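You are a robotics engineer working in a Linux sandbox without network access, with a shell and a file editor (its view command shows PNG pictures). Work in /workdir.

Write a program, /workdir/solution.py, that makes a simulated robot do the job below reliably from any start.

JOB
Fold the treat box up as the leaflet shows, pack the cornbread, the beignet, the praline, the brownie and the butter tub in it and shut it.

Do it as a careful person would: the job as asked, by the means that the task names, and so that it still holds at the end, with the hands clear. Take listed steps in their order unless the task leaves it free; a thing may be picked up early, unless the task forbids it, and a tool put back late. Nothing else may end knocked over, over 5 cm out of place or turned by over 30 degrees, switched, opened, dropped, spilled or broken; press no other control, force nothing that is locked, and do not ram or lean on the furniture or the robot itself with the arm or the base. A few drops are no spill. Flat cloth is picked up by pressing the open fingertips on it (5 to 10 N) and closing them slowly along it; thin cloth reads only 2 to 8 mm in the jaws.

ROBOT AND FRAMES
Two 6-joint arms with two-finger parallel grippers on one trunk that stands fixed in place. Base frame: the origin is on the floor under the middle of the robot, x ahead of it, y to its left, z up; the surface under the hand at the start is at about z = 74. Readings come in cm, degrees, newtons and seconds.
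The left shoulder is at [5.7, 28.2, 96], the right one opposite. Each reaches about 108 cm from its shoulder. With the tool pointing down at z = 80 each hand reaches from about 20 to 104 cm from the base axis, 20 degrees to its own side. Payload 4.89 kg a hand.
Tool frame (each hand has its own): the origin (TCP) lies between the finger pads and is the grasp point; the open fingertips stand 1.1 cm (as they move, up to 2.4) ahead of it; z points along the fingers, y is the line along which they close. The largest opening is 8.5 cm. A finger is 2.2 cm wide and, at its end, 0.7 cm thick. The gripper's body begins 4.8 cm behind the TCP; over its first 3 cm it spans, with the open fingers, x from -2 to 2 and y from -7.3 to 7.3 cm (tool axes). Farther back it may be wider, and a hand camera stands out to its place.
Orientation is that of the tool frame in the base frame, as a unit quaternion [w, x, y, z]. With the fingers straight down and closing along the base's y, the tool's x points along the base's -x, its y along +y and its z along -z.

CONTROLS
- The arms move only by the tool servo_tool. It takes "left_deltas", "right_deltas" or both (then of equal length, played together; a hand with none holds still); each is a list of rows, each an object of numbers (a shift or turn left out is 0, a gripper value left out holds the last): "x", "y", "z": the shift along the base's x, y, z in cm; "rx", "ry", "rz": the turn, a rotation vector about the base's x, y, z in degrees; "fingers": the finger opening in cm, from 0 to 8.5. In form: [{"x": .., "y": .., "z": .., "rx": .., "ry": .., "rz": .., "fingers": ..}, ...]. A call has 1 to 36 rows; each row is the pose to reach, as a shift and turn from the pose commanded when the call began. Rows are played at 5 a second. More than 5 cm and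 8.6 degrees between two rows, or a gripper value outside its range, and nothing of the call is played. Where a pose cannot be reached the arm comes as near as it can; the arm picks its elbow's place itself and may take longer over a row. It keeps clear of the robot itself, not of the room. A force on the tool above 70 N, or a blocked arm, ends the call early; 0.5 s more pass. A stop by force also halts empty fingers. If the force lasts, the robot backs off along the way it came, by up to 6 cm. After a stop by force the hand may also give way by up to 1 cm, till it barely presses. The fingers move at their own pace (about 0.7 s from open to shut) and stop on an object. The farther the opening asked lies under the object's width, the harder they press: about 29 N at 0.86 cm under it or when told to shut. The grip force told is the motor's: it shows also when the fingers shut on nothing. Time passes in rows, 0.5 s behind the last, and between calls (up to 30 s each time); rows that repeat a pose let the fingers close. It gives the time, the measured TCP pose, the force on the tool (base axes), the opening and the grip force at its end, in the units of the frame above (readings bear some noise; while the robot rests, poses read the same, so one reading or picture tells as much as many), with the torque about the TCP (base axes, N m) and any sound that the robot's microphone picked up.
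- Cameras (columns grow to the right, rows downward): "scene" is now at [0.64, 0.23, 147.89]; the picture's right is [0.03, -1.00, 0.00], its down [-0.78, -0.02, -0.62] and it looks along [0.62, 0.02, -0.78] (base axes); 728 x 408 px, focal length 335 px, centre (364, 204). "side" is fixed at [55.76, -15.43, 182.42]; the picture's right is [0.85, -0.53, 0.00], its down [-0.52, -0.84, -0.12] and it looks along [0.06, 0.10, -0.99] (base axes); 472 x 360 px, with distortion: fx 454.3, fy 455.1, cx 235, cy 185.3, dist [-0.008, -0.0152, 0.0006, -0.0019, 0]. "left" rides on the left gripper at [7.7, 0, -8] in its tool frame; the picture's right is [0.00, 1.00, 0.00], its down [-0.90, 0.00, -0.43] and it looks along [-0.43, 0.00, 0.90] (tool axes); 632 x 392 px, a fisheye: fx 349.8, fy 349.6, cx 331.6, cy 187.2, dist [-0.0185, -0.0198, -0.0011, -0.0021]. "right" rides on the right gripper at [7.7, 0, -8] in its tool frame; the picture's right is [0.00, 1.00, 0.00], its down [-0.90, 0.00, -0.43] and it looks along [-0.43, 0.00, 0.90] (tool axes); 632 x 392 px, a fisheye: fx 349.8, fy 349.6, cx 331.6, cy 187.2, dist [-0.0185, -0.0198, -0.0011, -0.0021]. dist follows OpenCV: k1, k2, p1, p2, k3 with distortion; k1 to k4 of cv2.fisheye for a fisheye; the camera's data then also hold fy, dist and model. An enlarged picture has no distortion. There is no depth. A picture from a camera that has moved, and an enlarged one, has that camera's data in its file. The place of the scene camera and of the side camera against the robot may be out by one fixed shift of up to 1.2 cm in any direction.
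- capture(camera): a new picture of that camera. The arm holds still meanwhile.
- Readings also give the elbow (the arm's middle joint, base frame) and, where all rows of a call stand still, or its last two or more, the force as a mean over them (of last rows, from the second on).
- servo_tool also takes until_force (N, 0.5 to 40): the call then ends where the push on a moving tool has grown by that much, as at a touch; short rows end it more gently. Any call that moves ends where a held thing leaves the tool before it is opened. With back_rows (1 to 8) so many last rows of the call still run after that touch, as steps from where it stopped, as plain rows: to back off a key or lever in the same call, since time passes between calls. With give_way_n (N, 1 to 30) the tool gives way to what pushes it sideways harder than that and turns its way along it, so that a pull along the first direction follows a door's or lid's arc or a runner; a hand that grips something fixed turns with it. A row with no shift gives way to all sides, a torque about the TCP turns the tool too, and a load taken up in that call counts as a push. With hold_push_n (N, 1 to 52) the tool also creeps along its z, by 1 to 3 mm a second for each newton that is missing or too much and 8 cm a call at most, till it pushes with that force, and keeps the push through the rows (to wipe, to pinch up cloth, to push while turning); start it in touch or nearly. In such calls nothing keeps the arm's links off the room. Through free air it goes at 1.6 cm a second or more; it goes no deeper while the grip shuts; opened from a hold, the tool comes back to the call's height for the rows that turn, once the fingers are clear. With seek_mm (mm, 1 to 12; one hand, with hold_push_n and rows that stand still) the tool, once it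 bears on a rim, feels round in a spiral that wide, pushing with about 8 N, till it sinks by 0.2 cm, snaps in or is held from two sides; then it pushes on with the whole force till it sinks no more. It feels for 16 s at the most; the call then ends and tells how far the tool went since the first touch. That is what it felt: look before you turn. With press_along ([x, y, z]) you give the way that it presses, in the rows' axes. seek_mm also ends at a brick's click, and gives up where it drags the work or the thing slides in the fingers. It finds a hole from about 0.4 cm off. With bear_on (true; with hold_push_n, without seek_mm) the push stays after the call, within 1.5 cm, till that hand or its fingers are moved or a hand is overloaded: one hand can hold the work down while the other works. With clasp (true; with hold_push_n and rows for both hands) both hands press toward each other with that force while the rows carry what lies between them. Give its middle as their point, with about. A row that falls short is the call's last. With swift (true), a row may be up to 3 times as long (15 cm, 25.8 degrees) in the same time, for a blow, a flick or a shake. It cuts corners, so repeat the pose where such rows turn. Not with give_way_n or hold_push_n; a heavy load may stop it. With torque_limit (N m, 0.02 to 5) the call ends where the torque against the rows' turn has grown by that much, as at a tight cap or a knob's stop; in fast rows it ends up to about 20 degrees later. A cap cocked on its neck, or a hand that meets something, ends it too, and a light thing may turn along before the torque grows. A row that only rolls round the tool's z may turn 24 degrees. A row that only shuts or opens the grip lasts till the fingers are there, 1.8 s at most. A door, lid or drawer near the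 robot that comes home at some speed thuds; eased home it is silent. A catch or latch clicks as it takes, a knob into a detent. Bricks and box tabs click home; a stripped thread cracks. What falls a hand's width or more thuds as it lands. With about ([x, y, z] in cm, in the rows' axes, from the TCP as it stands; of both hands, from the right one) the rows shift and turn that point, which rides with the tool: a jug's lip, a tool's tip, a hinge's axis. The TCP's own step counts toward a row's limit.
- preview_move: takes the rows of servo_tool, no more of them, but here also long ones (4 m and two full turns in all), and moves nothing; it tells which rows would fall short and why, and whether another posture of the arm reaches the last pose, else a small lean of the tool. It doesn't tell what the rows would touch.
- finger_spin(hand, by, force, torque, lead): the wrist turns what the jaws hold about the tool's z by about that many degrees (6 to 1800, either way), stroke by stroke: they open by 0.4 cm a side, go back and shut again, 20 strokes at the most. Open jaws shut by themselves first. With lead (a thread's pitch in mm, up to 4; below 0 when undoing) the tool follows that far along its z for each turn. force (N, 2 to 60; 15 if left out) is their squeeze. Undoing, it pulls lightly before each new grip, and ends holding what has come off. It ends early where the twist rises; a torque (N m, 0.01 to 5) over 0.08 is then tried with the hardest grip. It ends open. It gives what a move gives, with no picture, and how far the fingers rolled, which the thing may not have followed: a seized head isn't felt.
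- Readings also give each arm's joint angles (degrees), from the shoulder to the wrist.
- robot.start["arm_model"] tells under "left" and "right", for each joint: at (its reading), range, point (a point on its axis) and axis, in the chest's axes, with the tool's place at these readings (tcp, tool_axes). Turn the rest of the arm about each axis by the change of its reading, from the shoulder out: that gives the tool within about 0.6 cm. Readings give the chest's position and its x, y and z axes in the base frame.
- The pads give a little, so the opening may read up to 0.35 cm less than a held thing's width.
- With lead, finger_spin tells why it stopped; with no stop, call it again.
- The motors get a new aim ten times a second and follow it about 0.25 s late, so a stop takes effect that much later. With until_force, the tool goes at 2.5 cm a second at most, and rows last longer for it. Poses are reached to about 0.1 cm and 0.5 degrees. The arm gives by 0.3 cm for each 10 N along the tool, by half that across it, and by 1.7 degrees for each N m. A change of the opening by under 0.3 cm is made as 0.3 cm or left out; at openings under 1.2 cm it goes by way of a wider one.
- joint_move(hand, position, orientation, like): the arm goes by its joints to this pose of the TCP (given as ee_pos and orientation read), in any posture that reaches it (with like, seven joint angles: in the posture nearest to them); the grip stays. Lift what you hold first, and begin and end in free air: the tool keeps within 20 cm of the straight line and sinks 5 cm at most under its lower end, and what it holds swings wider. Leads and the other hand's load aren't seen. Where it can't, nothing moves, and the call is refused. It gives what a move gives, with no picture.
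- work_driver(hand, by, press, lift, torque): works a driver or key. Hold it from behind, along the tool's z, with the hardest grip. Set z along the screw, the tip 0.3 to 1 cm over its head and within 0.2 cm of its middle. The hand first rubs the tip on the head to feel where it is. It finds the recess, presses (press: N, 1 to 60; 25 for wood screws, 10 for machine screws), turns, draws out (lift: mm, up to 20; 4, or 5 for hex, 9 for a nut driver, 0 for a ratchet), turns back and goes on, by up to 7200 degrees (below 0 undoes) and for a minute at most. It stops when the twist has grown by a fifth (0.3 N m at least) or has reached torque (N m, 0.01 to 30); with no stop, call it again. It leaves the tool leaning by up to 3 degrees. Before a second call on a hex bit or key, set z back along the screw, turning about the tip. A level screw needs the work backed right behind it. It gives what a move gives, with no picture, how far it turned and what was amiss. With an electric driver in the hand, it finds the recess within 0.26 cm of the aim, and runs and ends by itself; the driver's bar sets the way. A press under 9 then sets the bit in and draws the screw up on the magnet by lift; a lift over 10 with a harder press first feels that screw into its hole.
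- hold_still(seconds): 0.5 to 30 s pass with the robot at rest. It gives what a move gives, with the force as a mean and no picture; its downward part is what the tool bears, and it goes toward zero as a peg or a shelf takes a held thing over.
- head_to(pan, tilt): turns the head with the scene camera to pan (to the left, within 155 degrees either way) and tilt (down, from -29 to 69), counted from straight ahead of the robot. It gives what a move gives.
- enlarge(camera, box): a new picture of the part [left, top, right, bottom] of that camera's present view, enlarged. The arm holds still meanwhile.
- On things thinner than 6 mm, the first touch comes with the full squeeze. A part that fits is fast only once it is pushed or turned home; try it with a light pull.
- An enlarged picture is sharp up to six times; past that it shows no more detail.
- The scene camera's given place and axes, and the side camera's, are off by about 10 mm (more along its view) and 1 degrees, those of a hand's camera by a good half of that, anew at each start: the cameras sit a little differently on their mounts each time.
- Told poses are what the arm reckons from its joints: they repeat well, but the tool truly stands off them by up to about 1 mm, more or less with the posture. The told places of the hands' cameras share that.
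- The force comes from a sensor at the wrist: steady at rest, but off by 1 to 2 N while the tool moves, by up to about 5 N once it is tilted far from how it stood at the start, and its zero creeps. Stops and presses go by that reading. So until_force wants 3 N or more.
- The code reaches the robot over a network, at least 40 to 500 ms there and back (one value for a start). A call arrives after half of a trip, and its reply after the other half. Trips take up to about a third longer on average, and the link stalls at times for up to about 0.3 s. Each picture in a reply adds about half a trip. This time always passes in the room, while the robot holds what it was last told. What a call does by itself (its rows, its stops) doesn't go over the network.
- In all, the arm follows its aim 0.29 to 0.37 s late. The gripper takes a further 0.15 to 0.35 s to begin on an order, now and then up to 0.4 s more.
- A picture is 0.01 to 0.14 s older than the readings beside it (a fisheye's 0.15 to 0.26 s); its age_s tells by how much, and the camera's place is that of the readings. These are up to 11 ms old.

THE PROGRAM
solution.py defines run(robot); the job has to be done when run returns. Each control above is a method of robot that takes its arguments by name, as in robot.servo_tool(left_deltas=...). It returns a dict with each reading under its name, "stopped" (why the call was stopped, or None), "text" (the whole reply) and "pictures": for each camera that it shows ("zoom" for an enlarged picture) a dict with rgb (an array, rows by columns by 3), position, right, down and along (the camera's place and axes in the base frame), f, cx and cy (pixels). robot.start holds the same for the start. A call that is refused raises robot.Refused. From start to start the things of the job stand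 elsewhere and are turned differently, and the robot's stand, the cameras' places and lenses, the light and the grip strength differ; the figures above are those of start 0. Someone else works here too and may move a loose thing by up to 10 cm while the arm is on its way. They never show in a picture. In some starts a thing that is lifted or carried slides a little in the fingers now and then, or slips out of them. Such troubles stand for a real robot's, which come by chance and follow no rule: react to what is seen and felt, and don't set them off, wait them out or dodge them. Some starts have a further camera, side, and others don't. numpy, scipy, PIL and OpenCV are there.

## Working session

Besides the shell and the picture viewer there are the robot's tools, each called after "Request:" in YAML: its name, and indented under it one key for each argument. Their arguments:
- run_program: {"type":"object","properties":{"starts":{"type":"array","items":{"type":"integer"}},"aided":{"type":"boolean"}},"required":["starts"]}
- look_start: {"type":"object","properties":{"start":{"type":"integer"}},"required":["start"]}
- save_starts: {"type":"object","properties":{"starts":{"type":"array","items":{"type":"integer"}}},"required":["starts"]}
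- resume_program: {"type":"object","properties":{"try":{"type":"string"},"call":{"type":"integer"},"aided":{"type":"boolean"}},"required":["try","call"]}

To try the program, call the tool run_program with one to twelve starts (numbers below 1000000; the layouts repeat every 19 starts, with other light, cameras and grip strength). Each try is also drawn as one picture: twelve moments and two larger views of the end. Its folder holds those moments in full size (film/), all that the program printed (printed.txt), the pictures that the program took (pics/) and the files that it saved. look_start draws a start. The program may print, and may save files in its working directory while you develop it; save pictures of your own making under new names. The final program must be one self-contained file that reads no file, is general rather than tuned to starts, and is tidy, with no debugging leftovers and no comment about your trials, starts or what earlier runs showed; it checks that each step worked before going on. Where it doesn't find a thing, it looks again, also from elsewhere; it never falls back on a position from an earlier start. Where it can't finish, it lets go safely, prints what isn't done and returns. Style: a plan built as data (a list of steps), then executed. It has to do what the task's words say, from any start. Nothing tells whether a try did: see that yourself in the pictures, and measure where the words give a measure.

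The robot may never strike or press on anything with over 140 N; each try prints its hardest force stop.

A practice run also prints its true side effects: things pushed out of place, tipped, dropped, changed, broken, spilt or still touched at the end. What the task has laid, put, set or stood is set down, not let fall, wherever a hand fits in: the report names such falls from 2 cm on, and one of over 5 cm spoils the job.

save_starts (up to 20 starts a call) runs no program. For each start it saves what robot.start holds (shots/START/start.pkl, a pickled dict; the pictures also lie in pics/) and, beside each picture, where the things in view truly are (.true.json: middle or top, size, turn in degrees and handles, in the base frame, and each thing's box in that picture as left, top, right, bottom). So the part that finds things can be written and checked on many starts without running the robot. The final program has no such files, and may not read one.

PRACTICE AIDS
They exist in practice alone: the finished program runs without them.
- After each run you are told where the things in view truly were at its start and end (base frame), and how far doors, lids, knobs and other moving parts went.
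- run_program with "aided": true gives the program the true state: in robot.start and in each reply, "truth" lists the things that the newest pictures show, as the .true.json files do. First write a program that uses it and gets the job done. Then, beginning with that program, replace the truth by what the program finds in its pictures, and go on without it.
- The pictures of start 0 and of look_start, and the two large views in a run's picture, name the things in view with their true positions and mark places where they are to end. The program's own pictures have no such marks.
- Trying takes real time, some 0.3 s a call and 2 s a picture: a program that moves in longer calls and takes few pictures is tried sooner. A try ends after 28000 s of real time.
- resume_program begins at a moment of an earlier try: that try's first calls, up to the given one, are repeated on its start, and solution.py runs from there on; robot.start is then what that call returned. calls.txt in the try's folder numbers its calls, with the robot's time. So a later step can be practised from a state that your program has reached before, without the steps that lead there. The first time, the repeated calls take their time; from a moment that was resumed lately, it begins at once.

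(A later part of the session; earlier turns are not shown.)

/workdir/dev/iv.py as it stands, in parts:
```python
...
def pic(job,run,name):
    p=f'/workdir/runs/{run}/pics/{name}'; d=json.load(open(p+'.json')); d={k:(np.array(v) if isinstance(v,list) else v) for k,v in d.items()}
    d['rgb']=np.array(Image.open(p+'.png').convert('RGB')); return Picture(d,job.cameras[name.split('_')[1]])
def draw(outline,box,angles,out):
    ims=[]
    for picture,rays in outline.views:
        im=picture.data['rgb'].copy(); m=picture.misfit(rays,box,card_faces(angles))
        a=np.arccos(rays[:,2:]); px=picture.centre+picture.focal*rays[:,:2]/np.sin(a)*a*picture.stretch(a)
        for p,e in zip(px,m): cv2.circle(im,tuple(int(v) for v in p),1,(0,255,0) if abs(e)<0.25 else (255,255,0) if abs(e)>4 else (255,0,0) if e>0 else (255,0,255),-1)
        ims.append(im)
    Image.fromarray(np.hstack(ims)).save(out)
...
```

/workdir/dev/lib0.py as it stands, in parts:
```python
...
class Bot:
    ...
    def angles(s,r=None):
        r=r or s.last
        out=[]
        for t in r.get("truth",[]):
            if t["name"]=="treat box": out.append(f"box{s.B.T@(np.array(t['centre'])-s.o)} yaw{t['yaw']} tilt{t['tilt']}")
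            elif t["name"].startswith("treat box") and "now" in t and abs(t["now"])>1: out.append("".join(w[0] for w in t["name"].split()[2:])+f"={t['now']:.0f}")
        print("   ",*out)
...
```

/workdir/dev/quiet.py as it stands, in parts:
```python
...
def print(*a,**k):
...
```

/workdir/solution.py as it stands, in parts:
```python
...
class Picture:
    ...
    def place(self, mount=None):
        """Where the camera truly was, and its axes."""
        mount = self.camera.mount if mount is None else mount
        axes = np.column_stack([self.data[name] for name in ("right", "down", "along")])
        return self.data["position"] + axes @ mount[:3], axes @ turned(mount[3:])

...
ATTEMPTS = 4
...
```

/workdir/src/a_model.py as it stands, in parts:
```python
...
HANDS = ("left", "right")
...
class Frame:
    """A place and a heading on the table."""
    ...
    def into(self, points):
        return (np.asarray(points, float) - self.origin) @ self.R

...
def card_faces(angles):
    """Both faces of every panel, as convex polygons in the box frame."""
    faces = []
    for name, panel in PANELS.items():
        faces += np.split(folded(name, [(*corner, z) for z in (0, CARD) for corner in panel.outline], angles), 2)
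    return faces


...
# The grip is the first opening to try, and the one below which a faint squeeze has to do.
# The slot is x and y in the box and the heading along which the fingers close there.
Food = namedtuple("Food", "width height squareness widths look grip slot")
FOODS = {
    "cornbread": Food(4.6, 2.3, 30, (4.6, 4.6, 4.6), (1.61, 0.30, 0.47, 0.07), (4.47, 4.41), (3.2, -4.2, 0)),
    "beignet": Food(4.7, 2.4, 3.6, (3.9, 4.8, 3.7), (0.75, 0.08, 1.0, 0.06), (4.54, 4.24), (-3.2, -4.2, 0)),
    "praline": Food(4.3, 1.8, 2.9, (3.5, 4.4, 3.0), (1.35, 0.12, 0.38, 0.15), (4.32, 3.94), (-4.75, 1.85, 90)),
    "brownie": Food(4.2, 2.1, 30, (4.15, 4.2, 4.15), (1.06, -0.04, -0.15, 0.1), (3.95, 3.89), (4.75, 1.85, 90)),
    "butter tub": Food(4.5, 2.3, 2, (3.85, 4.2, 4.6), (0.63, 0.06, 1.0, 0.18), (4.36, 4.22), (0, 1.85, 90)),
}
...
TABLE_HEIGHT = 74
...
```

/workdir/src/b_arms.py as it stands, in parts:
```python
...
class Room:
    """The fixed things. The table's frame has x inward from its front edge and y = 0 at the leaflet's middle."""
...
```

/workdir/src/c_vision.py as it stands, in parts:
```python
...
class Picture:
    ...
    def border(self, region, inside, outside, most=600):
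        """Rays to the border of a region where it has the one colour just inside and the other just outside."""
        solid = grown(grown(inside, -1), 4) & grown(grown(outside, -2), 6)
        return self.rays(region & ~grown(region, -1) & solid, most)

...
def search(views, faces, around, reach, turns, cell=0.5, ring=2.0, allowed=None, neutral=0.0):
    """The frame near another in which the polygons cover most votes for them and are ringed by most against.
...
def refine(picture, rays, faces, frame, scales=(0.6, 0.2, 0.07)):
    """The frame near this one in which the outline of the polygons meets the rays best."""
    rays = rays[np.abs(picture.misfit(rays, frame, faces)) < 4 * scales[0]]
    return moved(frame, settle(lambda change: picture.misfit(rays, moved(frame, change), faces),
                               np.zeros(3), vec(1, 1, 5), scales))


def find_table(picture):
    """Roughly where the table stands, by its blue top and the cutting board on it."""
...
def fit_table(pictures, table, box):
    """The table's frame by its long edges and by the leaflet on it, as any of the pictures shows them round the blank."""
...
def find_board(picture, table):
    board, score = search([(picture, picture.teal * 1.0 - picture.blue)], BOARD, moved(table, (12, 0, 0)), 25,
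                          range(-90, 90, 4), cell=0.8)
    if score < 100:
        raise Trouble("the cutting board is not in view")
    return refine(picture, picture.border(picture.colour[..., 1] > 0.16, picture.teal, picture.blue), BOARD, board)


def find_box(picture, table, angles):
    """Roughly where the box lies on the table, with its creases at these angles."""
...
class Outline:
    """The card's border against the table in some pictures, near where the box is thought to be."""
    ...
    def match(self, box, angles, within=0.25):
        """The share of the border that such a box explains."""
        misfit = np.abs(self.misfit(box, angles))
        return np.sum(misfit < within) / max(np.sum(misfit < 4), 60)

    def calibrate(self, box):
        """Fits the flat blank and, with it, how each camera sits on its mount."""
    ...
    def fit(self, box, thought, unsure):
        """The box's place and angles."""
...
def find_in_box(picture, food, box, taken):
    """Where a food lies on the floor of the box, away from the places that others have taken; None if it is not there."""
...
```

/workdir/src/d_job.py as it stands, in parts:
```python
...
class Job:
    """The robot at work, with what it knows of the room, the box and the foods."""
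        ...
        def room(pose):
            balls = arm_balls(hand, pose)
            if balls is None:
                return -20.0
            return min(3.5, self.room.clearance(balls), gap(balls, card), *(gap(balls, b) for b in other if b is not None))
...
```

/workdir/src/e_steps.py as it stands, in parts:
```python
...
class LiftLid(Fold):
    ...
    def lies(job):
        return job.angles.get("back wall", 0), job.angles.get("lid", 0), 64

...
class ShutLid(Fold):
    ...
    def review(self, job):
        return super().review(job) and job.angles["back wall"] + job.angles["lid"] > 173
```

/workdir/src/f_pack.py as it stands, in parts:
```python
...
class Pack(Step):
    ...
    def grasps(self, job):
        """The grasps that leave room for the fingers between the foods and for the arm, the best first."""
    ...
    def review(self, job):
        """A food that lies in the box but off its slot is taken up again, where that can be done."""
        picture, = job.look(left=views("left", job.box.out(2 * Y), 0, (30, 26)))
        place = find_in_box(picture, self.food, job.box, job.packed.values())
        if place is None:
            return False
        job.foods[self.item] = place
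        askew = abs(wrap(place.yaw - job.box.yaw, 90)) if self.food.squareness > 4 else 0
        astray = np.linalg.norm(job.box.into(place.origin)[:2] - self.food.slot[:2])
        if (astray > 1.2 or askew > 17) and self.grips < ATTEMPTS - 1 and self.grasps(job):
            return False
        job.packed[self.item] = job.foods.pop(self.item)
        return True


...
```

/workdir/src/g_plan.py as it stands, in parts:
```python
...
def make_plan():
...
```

View /tmp/a.png

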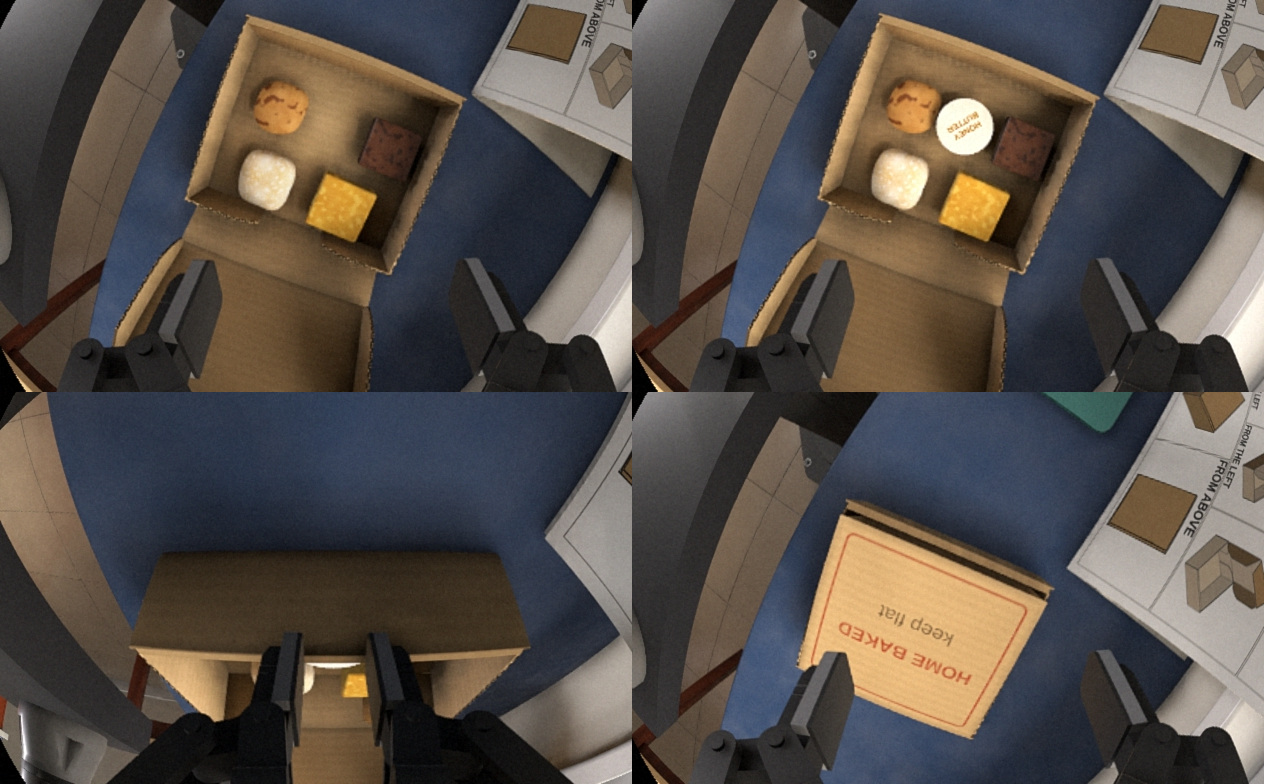

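```bash
cd /workdir/runs/100_start203/pics; ls *.png | tr '\n' ' '; echo; grep -c capture ../calls.txt; grep capture ../calls.txt | awk '{printf "%s@%s ",$1,$2}'; echo; ls ../../100_start210/pics/*.png | xargs -n1 basename | tr '\n' ' '
```

```text
000_left.png 000_right.png 000_scene.png 000_side.png 001_scene.png 004_right.png 008_right.png 012_right.png 016_right.png 020_left.png 024_left.png 028_left.png 032_left.png 035_left.png 036_right.png 050_left.png 051_right.png 058_left.png 059_right.png 085_left.png 087_right.png 093_left.png 094_right.png 116_left.png 117_right.png 123_left.png 124_right.png 139_left.png 140_right.png 146_left.png 147_right.png 161_left.png 162_right.png 168_left.png 169_right.png 182_left.png 183_right.png 189_left.png 190_right.png 204_left.png 205_right.png 211_left.png 212_right.png 231_left.png 232_right.png 237_left.png 238_right.png 257_left.png 258_right.png 266_left.png 267_right.png 270_left.png 271_right.png 278_left.png 279_right.png 285_left.png 286_right.png 306_left.png 307_right.png 312_left.png 313_right.png 336_left.png 337_right.png 342_left.png 343_right.png 362_left.png 363_right.png 368_left.png 369_right.png 378_left.png 379_right.png 384_left.png 385_right.png 394_left.png 395_right.png 398_left.png 401_right.png 424_left.png 427_left.png 471_left.png 474_right.png 510_left.png 513_right.png 536_left.png 539_left.png 558_left.png 563_left.png 564_right.png 583_left.png 584_right.png 
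86
1@0.2 4@5.3 7@10.2 10@15.2 13@23.3 16@29.2 19@33.5 22@39.3 25@46.6 27@63.9 28@64.4 38@89.2 39@89.7 44@101.3 45@101.8 65@145.6 66@146.1 71@159.9 72@160.3 90@203.4 91@203.9 96@217.3 97@217.8 109@253.8 110@254.3 115@268.0 116@268.5 128@302.0 129@302.5 134@317.4 135@318.0 147@351.7 148@352.2 153@365.3 154@365.8 167@401.0 168@401.5 173@414.2 174@414.7 191@451.1 192@451.6 197@465.6 198@466.1 215@505.5 216@505.9 224@523.9 225@524.4 227@558.9 228@559.5 235@576.4 236@576.9 241@588.8 242@589.3 261@634.5 262@635.0 267@649.4 268@649.9 289@699.2 290@699.6 295@712.2 296@712.6 314@754.0 315@754.5 320@765.7 321@766.3 329@788.4 330@788.9 335@801.7 336@802.2 344@828.2 345@828.7 348@835.5 351@844.6 373@890.5 376@896.3 418@972.6 421@982.2 456@1051.9 459@1059.5 481@1104.8 484@1111.8 502@1147.3 507@1161.2 508@1161.8 526@1206.9 527@1207.4 
000_left.png 000_right.png 000_scene.png 000_side.png 001_scene.png 004_right.png 008_right.png 012_right.png 016_right.png 020_left.png 023_left.png 027_left.png 031_left.png 034_left.png 035_right.png 049_left.png 050_right.png 053_left.png 054_right.png 067_left.png 068_right.png 074_left.png 075_right.png 103_left.png 104_right.png 110_left.png 111_right.png 138_left.png 139_right.png 145_left.png 146_right.png 160_left.png 161_right.png 166_left.png 167_right.png 181_left.png 182_right.png 188_left.png 189_right.png 202_left.png 203_right.png 209_left.png 210_right.png 223_left.png 224_right.png 230_left.png 231_right.png 247_left.png 248_right.png 254_left.png 255_right.png 273_left.png 274_right.png 283_left.png 284_right.png 287_left.png 288_right.png 295_left.png 296_right.png 301_left.png 302_right.png 324_left.png 325_right.png 330_left.png 331_right.png 353_left.png 354_right.png 360_left.png 361_right.png 381_left.png 382_right.png 387_left.png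 388_right.png 396_left.png 397_right.png 403_left.png 404_right.png 412_left.png 413_right.png 416_left.png 419_left.png 423_right.png 442_left.png 446_right.png 465_left.png 468_right.png 504_left.png 507_right.png 530_left.png 533_left.png 555_left.png 560_left.png 561_right.png 580_left.png 581_right.png 
```

```bash
cd /workdir; sed -n 150,287p src/c_vision.py
```

```text
    """Roughly where the table stands, by its blue top and the cutting board on it."""
    table, score = search([(picture, picture.blue | picture.teal & (picture.colour[..., 1] > 0.22))], TABLE_TOP,
                          Frame((35, 15, TABLE_HEIGHT), 0), 45, range(-60, 61, 3), cell=1, ring=5)
    if score < 1000:
        raise Trouble("the table is not in view")
    return table


def fit_table(pictures, table, box):
    """The table's frame by its long edges and by the leaflet on it, as any of the pictures shows them round the blank."""
    def allowed(points):
        off_blank = (np.abs(box.into(points)[..., :2] - (0, -6.5)) > (14.5, 25.5)).any(-1)
        return off_blank & (np.abs(table.into(points)[..., 1] + 41) < 47)

    views = [(picture, 1.0 * (picture.blue | picture.teal)) for picture in pictures]
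    return search(views, TABLE_TOP, table, 12, np.arange(-5, 5.1, 0.5), ring=4, allowed=allowed, neutral=0.5)[0]


def find_board(picture, table):
    board, score = search([(picture, picture.teal * 1.0 - picture.blue)], BOARD, moved(table, (12, 0, 0)), 25,
                          range(-90, 90, 4), cell=0.8)
    if score < 100:
        raise Trouble("the cutting board is not in view")
    return refine(picture, picture.border(picture.colour[..., 1] > 0.16, picture.teal, picture.blue), BOARD, board)


def find_box(picture, table, angles):
    """Roughly where the box lies on the table, with its creases at these angles."""
    faces = card_faces(angles)
    box, score = search([(picture, picture.card * 1.0 - picture.blue)], faces, moved(table, (20, -40, 0)), 30,
                        range(-180, 180, 4), cell=0.8, allowed=lambda points: np.abs(table.into(points)[..., 0] - 21) < 21)
    if score < 150:
        raise Trouble("the box is not in view")
    return refine(picture, picture.border(picture.warm, picture.card, picture.blue), faces, box)


class Outline:
    """The card's border against the table in some pictures, near where the box is thought to be."""

    def __init__(self, pictures, table, box, angles):
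        self.views = []
        for picture in pictures:
            rays = picture.border(picture.warm, picture.card, picture.blue)
            on_table = np.abs(table.into(picture.on_level(rays, TABLE_HEIGHT))[:, 0] - 21) < 18
            self.views.append((picture, rays[on_table & (picture.misfit(rays, box, card_faces(angles)) < 7)]))

    def misfit(self, box, angles, mounts=None):
        faces = card_faces(angles)
        return np.concatenate([picture.misfit(rays, box, faces, mounts and mounts[picture.camera])
                               for picture, rays in self.views])

    def match(self, box, angles, within=0.25):
        """The share of the border that such a box explains."""
        misfit = np.abs(self.misfit(box, angles))
        return np.sum(misfit < within) / max(np.sum(misfit < 4), 60)

    def calibrate(self, box):
        """Fits the flat blank and, with it, how each camera sits on its mount."""
        cameras = list({picture.camera: None for picture, _ in self.views})

        def mounts(values):
            return dict(zip(cameras, values[3:].reshape(-1, 6)))

        values = settle(lambda values: self.misfit(moved(box, values), {}, mounts(values)), np.zeros(3 + 6 * len(cameras)),
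                        np.concatenate([(1, 1, 2)] + [camera.doubt for camera in cameras]), (1.0, 0.3, 0.07))
        for camera, mount in mounts(values).items():
            camera.mount = mount
        return moved(box, values)

    def scan(self, box, thought, unsure):
        """The angles with each unsure crease tried all the way round; where it does not show, it is as thought."""
        def cost(name, angle):
            return np.minimum(np.abs(self.misfit(box, {**angles, name: angle})), 0.6).sum() + 0.12 * abs(angle - thought[name])

        angles = dict(thought)
        for name in unsure:
            angles[name] = min([thought[name], *range(-36 if "ear" in name else 0, 130, 4)], key=lambda angle: cost(name, angle))
        return angles

    def fit(self, box, thought, unsure):
        """The box's place and angles."""
        def placed(angles):
            change = settle(lambda change: self.misfit(moved(box, change), angles), np.zeros(3), vec(1, 1, 3), (1.0, 0.3))
            place = moved(box, change)
            angles = self.scan(place, thought, unsure)
            values = settle(lambda values: self.misfit(moved(place, values), dict(zip(angles, values[3:]))),
                            vec(0, 0, 0, *angles.values()), vec(1, 1, 3, *[0.5] * len(angles)), (0.3, 0.08))
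            return moved(place, values), dict(zip(angles, values[3:]))

        thought = {**dict.fromkeys(unsure, 0), **thought}
        guesses = [thought, self.scan(box, thought, unsure)] if unsure else [thought]
        return max(map(placed, guesses), key=lambda fit: self.match(*fit))


def fit_food(picture, food, around, reach):
    """Where a food lies near a place, and the share of its outline that is seen there."""
    faces = food_faces(food)
    unlike = np.linalg.norm((picture.colour - food.look[:3]) / (0.45, 0.14, 0.9), axis=-1)
    votes = picture.solid * np.exp(-unlike ** 2 / 2) - 0.6 * (picture.teal | picture.blue)
    place, _ = search([(picture, votes)], faces, around, reach, range(-45, 45, 9), cell=0.2, ring=0.8)
    rays = picture.border(picture.colour[..., 0] > 0.35, picture.solid, picture.teal | picture.blue, 3000)
    place = refine(picture, rays, faces, place, (0.2, 0.07))
    seen = place.into(picture.on_level(rays[np.abs(picture.misfit(rays, place, faces)) < 0.25], place.origin[2] + 1))
    return place, len({heading(point) // 10 for point in seen}) / 36


def find_foods(picture, names, around, allowed):
    """Where on the table these foods lie: lumps of their size are told apart by their looks."""
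    cell = 0.3
    points = grid(Frame(around.out(1.8 * Z), around.yaw), 30, cell)
    apart = np.linalg.norm(grid(Frame((0, 0, 0), 0), 3.9, cell), axis=-1)
    seen = picture.sample(picture.solid * 1.0 - (picture.teal | picture.blue), points)
    scores = cv2.filter2D(seen, -1, (1.0 * (apart < 2.2) - (np.abs(apart - 3.3) < 0.4)) * cell ** 2) * allowed(points)
    lumps, looks, doubts = [], [], []
    while scores.max() > 16 and len(lumps) < 10:
        lumps.append(points[np.unravel_index(scores.argmax(), scores.shape)])
        doubts.append([max(0, 28 - scores.max()) / 5])
        scores[np.linalg.norm(points - lumps[-1], axis=-1) < 3.6] = 0
        colours = picture.sample(picture.colour, grid(Frame(lumps[-1], 0), 1.2, 0.1)).reshape(-1, 3)
        looks.append(np.r_[np.median(colours, axis=0), np.ptp(np.percentile(colours[:, 2], (10, 90))) / 2])
    if not lumps:
        return {}
    unlike = np.hypot(cdist(looks / LOOK_SPREAD, [FOODS[name].look for name in names] / LOOK_SPREAD), doubts)
    return {names[j]: lumps[i] for i, j in zip(*linear_sum_assignment(unlike ** 2)) if unlike[i, j] < 3.5}


def find_in_box(picture, food, box, taken):
    """Where a food lies on the floor of the box, away from the places that others have taken; None if it is not there."""
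    def allowed(points):
        on_floor = (np.abs(box.into(points)[..., :2]) < (8.8, 7.3)).all(-1)
        return on_floor & np.all([np.linalg.norm(points - place.origin, axis=-1) > 2.5 for place in taken], axis=0)

    floor, hue = Frame(box.out(CARD * Z), box.yaw), picture.colour[..., :2] / LOOK_SPREAD[:2]
    card = np.median(picture.sample(hue, grid(floor, 6.5, 0.5)), axis=(0, 1))
    votes = np.linalg.norm(hue - card, axis=-1) - np.linalg.norm(hue - food.look[:2] / LOOK_SPREAD[:2], axis=-1)
    place, score = search([(picture, np.clip(2 * votes, -1, 1))], food_faces(food), floor, 7, range(-45, 45, 5),
                          cell=0.15, ring=0.75, allowed=allowed)
    return place if score > 17 else None
```

```bash
cd /workdir; cat > dev/wings.py <<'EOF'
"wings.py run x y yaw l r [l r ...]: survey calibration from saved pictures, then wing angles"
import sys; A=sys.argv[1:]; sys.argv=['x']; __name__='x'
exec(open('/workdir/dev/iv.py').read())
run=A[0]
class R: start={h+k:v for h in HANDS for k,v in (('_ee_pos',[50,0,100]),('_orientation',[0,0,1,0]),('_grip_width',8))}
job=Job(R)
names=sorted(os.path.basename(f)[:-4] for f in glob.glob(f'/workdir/runs/{run}/pics/*.png'))[4:]
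scene=pic(job,run,names[0]); pictures=[pic(job,run,n) for n in names[1:9]]
job.room=Room(find_table(scene)); job.box=find_box(scene,job.room.table,{})
first=pictures[0]
box,_=search([(first,first.card*1.0-first.blue)],card_faces({}),job.box,8,range(-8,9,2))
box=refine(first,first.border(first.warm,first.card,first.blue),card_faces({}),box)
o=Outline(pictures+[scene],job.room.table,box,{}); job.box=o.calibrate(box)
job.room=Room(fit_table(pictures+[scene],job.room.table,job.box)); job.board=find_board(scene,job.room.table)
job.box=Frame((float(A[1]),float(A[2]),TABLE_HEIGHT),float(A[3])+180)
plan=make_plan(); angles={}
for s in plan[2:10]: angles.update(s.outcome)
for k,(l,r) in enumerate(zip(A[4::2],A[5::2])):
    step=plan[12+k]; angles.update(step.outcome)
    ps=[pic(job,run,l+'_left'),pic(job,run,r+'_right')]
    o=Outline(ps,job.room.table,job.box,angles); un=list(step.outcome)+[w for w in ('far wing','near wing') if w in angles and w not in step.outcome]
    job.box,angles=o.fit(job.box,angles,un)
    print(step.name,round(o.match(job.box,angles),2),job.box.origin.round(2),round(job.box.yaw,1),{k:round(angles[k]) for k in un})
    draw(o,job.box,angles,f'/tmp/w{k}.png')
job.angles=angles
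pickle.dump(job.cameras,open('/tmp/cams.pkl','wb')) if 0 else None
EOF
time python3 dev/wings.py 100_start203 39.7 -15.6 -170 306 307 336 337 362 363 378 379 394 395; python3 dev/wings.py 100_start210 32.4 -16.3 -151 324 325 353 354 381 382 396 397 412 413
```

```text
fold up the far wing 0.98 [ 39.7 -15.8  74. ] 10.5 {'far wing': 101}
fold up the near wing 1.0 [ 39.99 -15.77  74.  ] 10.1 {'near wing': 97, 'far wing': 101}
fold up the flap 1.0 [ 39.92 -15.78  74.  ] 10.5 {'flap': 61, 'far wing': 101, 'near wing': 97}
lift the lid off the table 1.0 [ 39.97 -15.83  74.  ] 10.4 {'back wall': 5, 'lid': 12, 'far wing': 102, 'near wing': 88}
fold up the back wall 1.0 [ 39.98 -15.84  74.  ] 10.5 {'back wall': 44, 'lid': 21, 'far wing': 100, 'near wing': 84}
fold up the far wing 1.0 [ 32.03 -16.63  74.  ] 29.1 {'far wing': 101}
fold up the near wing 1.0 [ 32.26 -16.54  74.  ] 28.9 {'near wing': 101, 'far wing': 101}
fold up the flap 1.0 [ 32.24 -16.57  74.  ] 29.0 {'flap': 60, 'far wing': 101, 'near wing': 101}
lift the lid off the table 1.0 [ 32.3  -16.63  74.  ] 28.9 {'back wall': 4, 'lid': 15, 'far wing': 101, 'near wing': 101}
fold up the back wall 0.95 [ 32.43 -16.61  74.  ] 28.7 {'back wall': 39, 'lid': 24, 'far wing': 100, 'near wing': 101}
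real	0m11.462s
user	0m11.249s
sys	0m0.136s
```

```bash
cd /workdir/runs/100_start203/pics; python3 -c "
from PIL import Image
ims=[Image.open(f'{n}.png').convert('RGB') for n in ('395_right','394_left','424_left','564_right','../../100_start210/pics/555_left','../../100_start210/pics/561_right')]
o=Image.new('RGB',(1264,1176))
for i,m in enumerate(ims): o.paste(m,(632*(i%2),392*(i//2)))
o.save('/tmp/a.png')"
```

```text
(no output)
```

View /tmp/a.png

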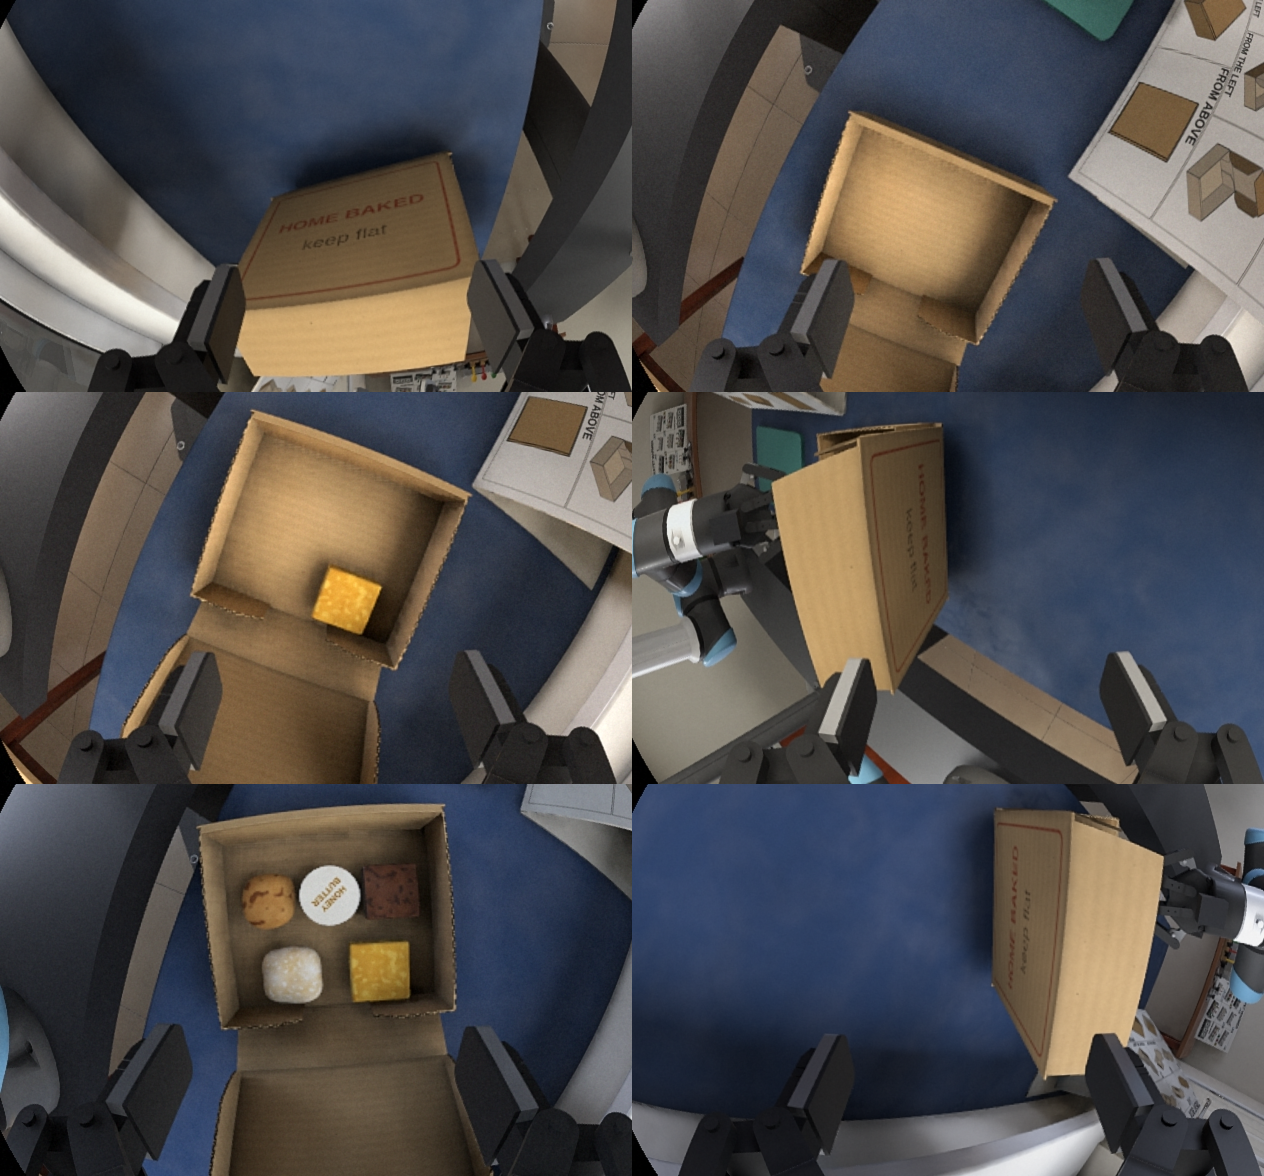

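```bash
cd /workdir; cat > dev/slots.py <<'EOF'
"slots.py run x y yaw: where the foods lie in the box in the last picture before shutting"
import sys; A=sys.argv[1:]; sys.argv=['x']; __name__='x'
exec(open('/workdir/dev/iv.py').read())
run=A[0]
class R: start={h+k:v for h in HANDS for k,v in (('_ee_pos',[50,0,100]),('_orientation',[0,0,1,0]),('_grip_width',8))}
job=Job(R)
names=sorted(os.path.basename(f)[:-4] for f in glob.glob(f'/workdir/runs/{run}/pics/*.png') if '000_' not in f)
scene=pic(job,run,names[0]); pictures=[pic(job,run,n) for n in names[1:9]]
job.room=Room(find_table(scene)); job.box=find_box(scene,job.room.table,{})
first=pictures[0]
box,_=search([(first,first.card*1.0-first.blue)],card_faces({}),job.box,8,range(-8,9,2))
box=refine(first,first.border(first.warm,first.card,first.blue),card_faces({}),box)
o=Outline(pictures+[scene],job.room.table,box,{}); job.box=o.calibrate(box)
job.room=Room(fit_table(pictures+[scene],job.room.table,job.box))
job.box=Frame((float(A[1]),float(A[2]),TABLE_HEIGHT),float(A[3])+180)
plan=make_plan(); angles={}
for s in plan[2:10]+plan[12:17]: angles.update(s.outcome)
p=pic(job,run,names[-5]); o=Outline([p],job.room.table,job.box,angles); box,angles=o.fit(job.box,angles,['back wall','lid'])
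print(run,names[-5],round(o.match(box,angles),2),box.origin[:2].round(2),round(box.yaw,1),end=' ')
taken=[]
for n,f in FOODS.items():
    q=find_in_box(p,f,box,taken); taken.append(q); print(n[:4],box.into(q.origin)[:2].round(2),end=' ')
print()
EOF
python3 dev/slots.py 100_start203 39.7 -15.6 -170; python3 dev/slots.py 100_start210 32.4 -16.3 -151;  python3 dev/slots.py 100_start207 44.3 -6.6 180; python3 dev/slots.py 100_start205 32.3 -13.3 -150;  python3 dev/slots.py 100_start202 31.8 -13.7 -151; python3 dev/slots.py 100_start208 32.3 -14.9 -151; grep -n "^CARD\|^WALL" src/a_model.py
```

```text
100_start203 558_left 1.0 [ 39.79 -15.6 ] 10.5 corn [ 3.45 -4.5 ] beig [0.15 1.65] pral [-4.5  1.8] brow [5.7 1.8] butt [-3.45 -4.5 ] 
100_start210 555_left 1.0 [ 32.47 -16.48] 28.8 corn [ 3.75 -4.8 ] beig [0.15 1.65] pral [-4.95  1.65] brow [5.1  1.65] butt [-3.45 -4.65] 
100_start207 618_left 1.0 [44.15 -6.76] 359.7 corn [ 3.45 -4.65] beig [0.3  1.65] pral [-4.8   1.65] brow [5.25 1.8 ] 100_start205 576_left 1.0 [ 32.29 -13.27] 30.0 corn [ 3.45 -4.65] beig [0.3 1.8] pral [-4.8   1.65] brow [5.4 1.8] 100_start202 620_left 1.0 [ 31.84 -13.5 ] 29.4 corn [ 3.6 -4.5] beig [0.15 1.65] pral [-4.95  1.95] brow [5.25 1.8 ] butt [-3.3 -4.5] 
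100_start208 610_left 1.0 [ 32.37 -14.73] 28.9 corn [ 3.6  -4.65] beig [-3.3  -4.35] pral [-5.1  2.1] brow [5.25 1.95] butt [0.15 1.95] 
102:CARD = 0.19
103:WALL = 5.42Traceback (most recent call last):
  File "/workdir/dev/slots.py", line 22, in <module>
    q=find_in_box(p,f,box,taken); taken.append(q); print(n[:4],box.into(q.origin)[:2].round(2),end=' ')
                                                                        ^^^^^^^^
AttributeError: 'NoneType' object has no attribute 'origin'
Traceback (most recent call last):
  File "/workdir/dev/slots.py", line 22, in <module>
    q=find_in_box(p,f,box,taken); taken.append(q); print(n[:4],box.into(q.origin)[:2].round(2),end=' ')
                                                                        ^^^^^^^^
AttributeError: 'NoneType' object has no attribute 'origin'
```

```bash
cd /workdir; awk '$1>=395 && $1<=500 {printf "%s:%s:%s ", $1,$2,substr($4,1,3)}' runs/100_start208/calls.txt; echo; ls runs/100_start208/pics/*.png | xargs -n1 basename | tail -22 | tr '\n' ' '; head -3 runs/100_start208/calls.txt
cat > dev/lid.py <<'EOF'
import sys; A=sys.argv[1:]; sys.argv=['x']; __name__='x'
src=open('/workdir/dev/slots.py').read()
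exec(open('/workdir/dev/iv.py').read())
exec(src[src.index('run=A[0]'):src.index('p=pic(job,run,names[-5])')])
step=plan[22]; angles.update(step.outcome)
ps=[pic(job,run,n) for n in names[-2:]]; o=Outline(ps,job.room.table,job.box,angles); box,angles=o.fit(job.box,angles,list(step.outcome))
print(run,round(o.match(box,angles),2),{k:round(angles[k],1) for k in step.outcome},round(angles['back wall']+angles['lid'],1))
EOF
python3 dev/lid.py 100_start203 39.7 -15.6 -170; python3 dev/lid.py 100_start210 32.4 -16.3 -151;  python3 dev/lid.py 100_start207 44.3 -6.6 180; python3 dev/lid.py 100_start205 32.3 -13.3 -150;  python3 dev/lid.py 100_start202 31.8 -13.7 -151; python3 dev/lid.py 100_start208 32.3 -14.9 -151
```

```text
395:858.1:ser 396:860.9:ser 397:862.4:ser 398:864.3:ser 399:865.4:hol 400:866.4:hol 401:868.4:ser 402:870.5:ser 403:871.6:hol 404:872.6:hol 405:874.5:ser 406:876.7:ser 407:877.9:hol 408:879.0:hol 409:880.7:ser 410:882.8:ser 411:883.9:hol 412:885.0:hol 413:886.9:ser 414:889.0:ser 415:890.1:hol 416:891.1:hol 417:893.0:ser 418:895.2:ser 419:896.2:hol 420:897.3:hol 421:898.8:ser 422:901.1:ser 423:902.2:hol 424:903.3:hol 425:905.2:ser 426:906.3:hol 427:907.4:hol 428:908.7:ser 429:911.1:ser 430:912.2:hol 431:913.3:hol 432:914.3:hol 433:916.7:ser 434:918.2:ser 435:921.1:ser 436:922.8:ser 437:924.6:ser 438:926.3:ser 439:929.6:ser 440:930.7:hol 441:930.8:cap 442:934.1:ser 443:935.2:hol 444:935.2:cap 445:941.5:ser 446:943.4:ser 447:943.4:cap 448:944.6:ser 449:947.4:ser 450:948.9:ser 451:951.0:ser 452:952.1:hol 453:953.1:hol 454:954.7:ser 455:956.9:ser 456:957.8:ser 457:958.9:hol 458:960.0:hol 459:961.9:ser 460:963.0:hol 461:964.0:hol 462:965.4:ser 463:968.3:ser 464:969.8:ser 465:972.7:ser 466:974.4:ser 467:976.1:ser 468:979.6:ser 469:980.9:ser 470:985.2:ser 471:986.3:hol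 472:986.4:cap 473:990.9:ser 474:992.8:ser 475:992.9:cap 476:994.1:ser 477:996.8:ser 478:998.4:ser 479:1000.5:ser 480:1001.6:hol 481:1002.6:hol 482:1004.6:ser 483:1006.9:ser 484:1008.0:hol 485:1009.0:hol 486:1011.0:ser 487:1013.1:ser 488:1014.2:hol 489:1015.3:hol 490:1017.2:ser 491:1019.1:ser 492:1020.2:hol 493:1021.3:hol 494:1023.2:ser 495:1025.3:ser 496:1026.4:hol 497:1027.5:hol 498:1029.7:ser 499:1030.7:hol 500:1031.8:hol 
398_left.png 399_right.png 407_left.png 408_right.png 411_left.png 414_right.png 438_left.png 441_left.png 490_left.png 493_left.png 496_right.png 522_left.png 525_right.png 562_left.png 566_right.png 588_left.png 591_right.png 610_left.png 615_left.png 616_right.png 635_left.png 636_right.png 1 0.1 s capture
2 2.8 s servo_tool
3 3.9 s hold_still
100_start203 0.97 {'back wall': np.float64(88.6), 'lid': np.float64(87.3), 'flap': np.float64(88.0), 'far wing': np.float64(92.0), 'near wing': np.float64(92.0)} 175.9
100_start210 1.0 {'back wall': np.float64(87.8), 'lid': np.float64(91.3), 'flap': np.float64(88.0), 'far wing': np.float64(92.0), 'near wing': np.float64(92.0)} 179.1
100_start207 1.0 {'back wall': np.float64(88.7), 'lid': np.float64(91.0), 'flap': np.float64(88.0), 'far wing': np.float64(92.0), 'near wing': np.float64(92.0)} 179.7
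100_start205 1.0 {'back wall': np.float64(88.0), 'lid': np.float64(91.1), 'flap': np.float64(88.0), 'far wing': np.float64(92.0), 'near wing': np.float64(92.0)} 179.1
100_start202 0.99 {'back wall': np.float64(87.9), 'lid': np.float64(91.4), 'flap': np.float64(88.0), 'far wing': np.float64(92.0), 'near wing': np.float64(92.0)} 179.3
100_start208 1.0 {'back wall': np.float64(87.7), 'lid': np.float64(91.5), 'flap': np.float64(88.0), 'far wing': np.float64(92.0), 'near wing': np.float64(92.0)} 179.1
```

```bash
cd /workdir/runs/100_start208/pics; python3 -c "
from PIL import Image
ims=[Image.open(f'{n}.png').convert('RGB') for n in ('441_left','493_left','496_right','522_left')]
o=Image.new('RGB',(1264,784))
for i,m in enumerate(ims): o.paste(m,(632*(i%2),392*(i//2)))
o.save('/tmp/a.png')"
```

```text
(no output)
```

View /tmp/a.png

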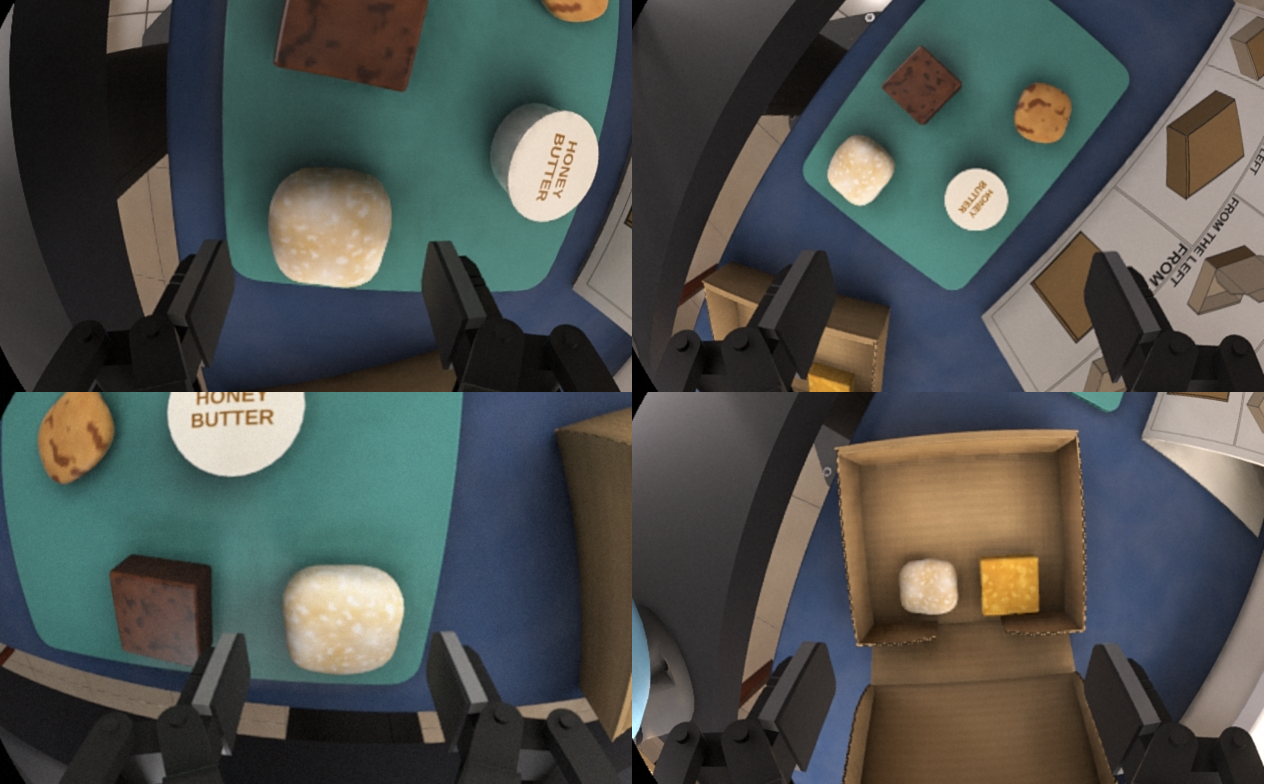

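```bash
cd /workdir; python3 - <<'EOF'
def sub(f,a,b):
    s=open(f).read(); assert s.count(a)==1,(f,a,s.count(a)); open(f,'w').write(s.replace(a,b))
sub('src/a_model.py','(-4.75, 1.85, 90)','(-5.1, 1.85, 90)')
sub('src/a_model.py','(4.75, 1.85, 90)','(4.35, 1.85, 90)')
sub('src/a_model.py','(4.36, 4.22), (0, 1.85, 90)','(4.36, 4.22), (-0.4, 1.85, 90)')
sub('src/a_model.py','''# The slot is x and y in the box and the heading along which the fingers close there.
''','''# The slot is x and y in the box and the heading along which the fingers close there. The lid's wings come down
# 7.5 cm to either side of the middle, so square edges keep well inside that.
''')
sub('src/f_pack.py','''        astray = np.linalg.norm(job.box.into(place.origin)[:2] - self.food.slot[:2])
        if (astray > 1.2 or askew > 17) and self.grips < ATTEMPTS - 1 and self.grasps(job):
''','''        lies = job.box.into(place.origin)[:2]
        astray = np.linalg.norm(lies - self.food.slot[:2]) > 1.2 or abs(lies[0]) + self.food.width / 2 > 7.9
        if (astray or askew > 17) and self.grips < ATTEMPTS - 1 and self.grasps(job):
''')
sub('src/e_steps.py','job.angles["lid"] > 173','job.angles["lid"] > 176.5')
EOF
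cat src/[a-g]_*.py > solution.py; cp solution.py dev/final_v4.py; python3 -c "import ast;ast.parse(open('solution.py').read())"; awk 'length>140' solution.py
```

```text
(no output)
```

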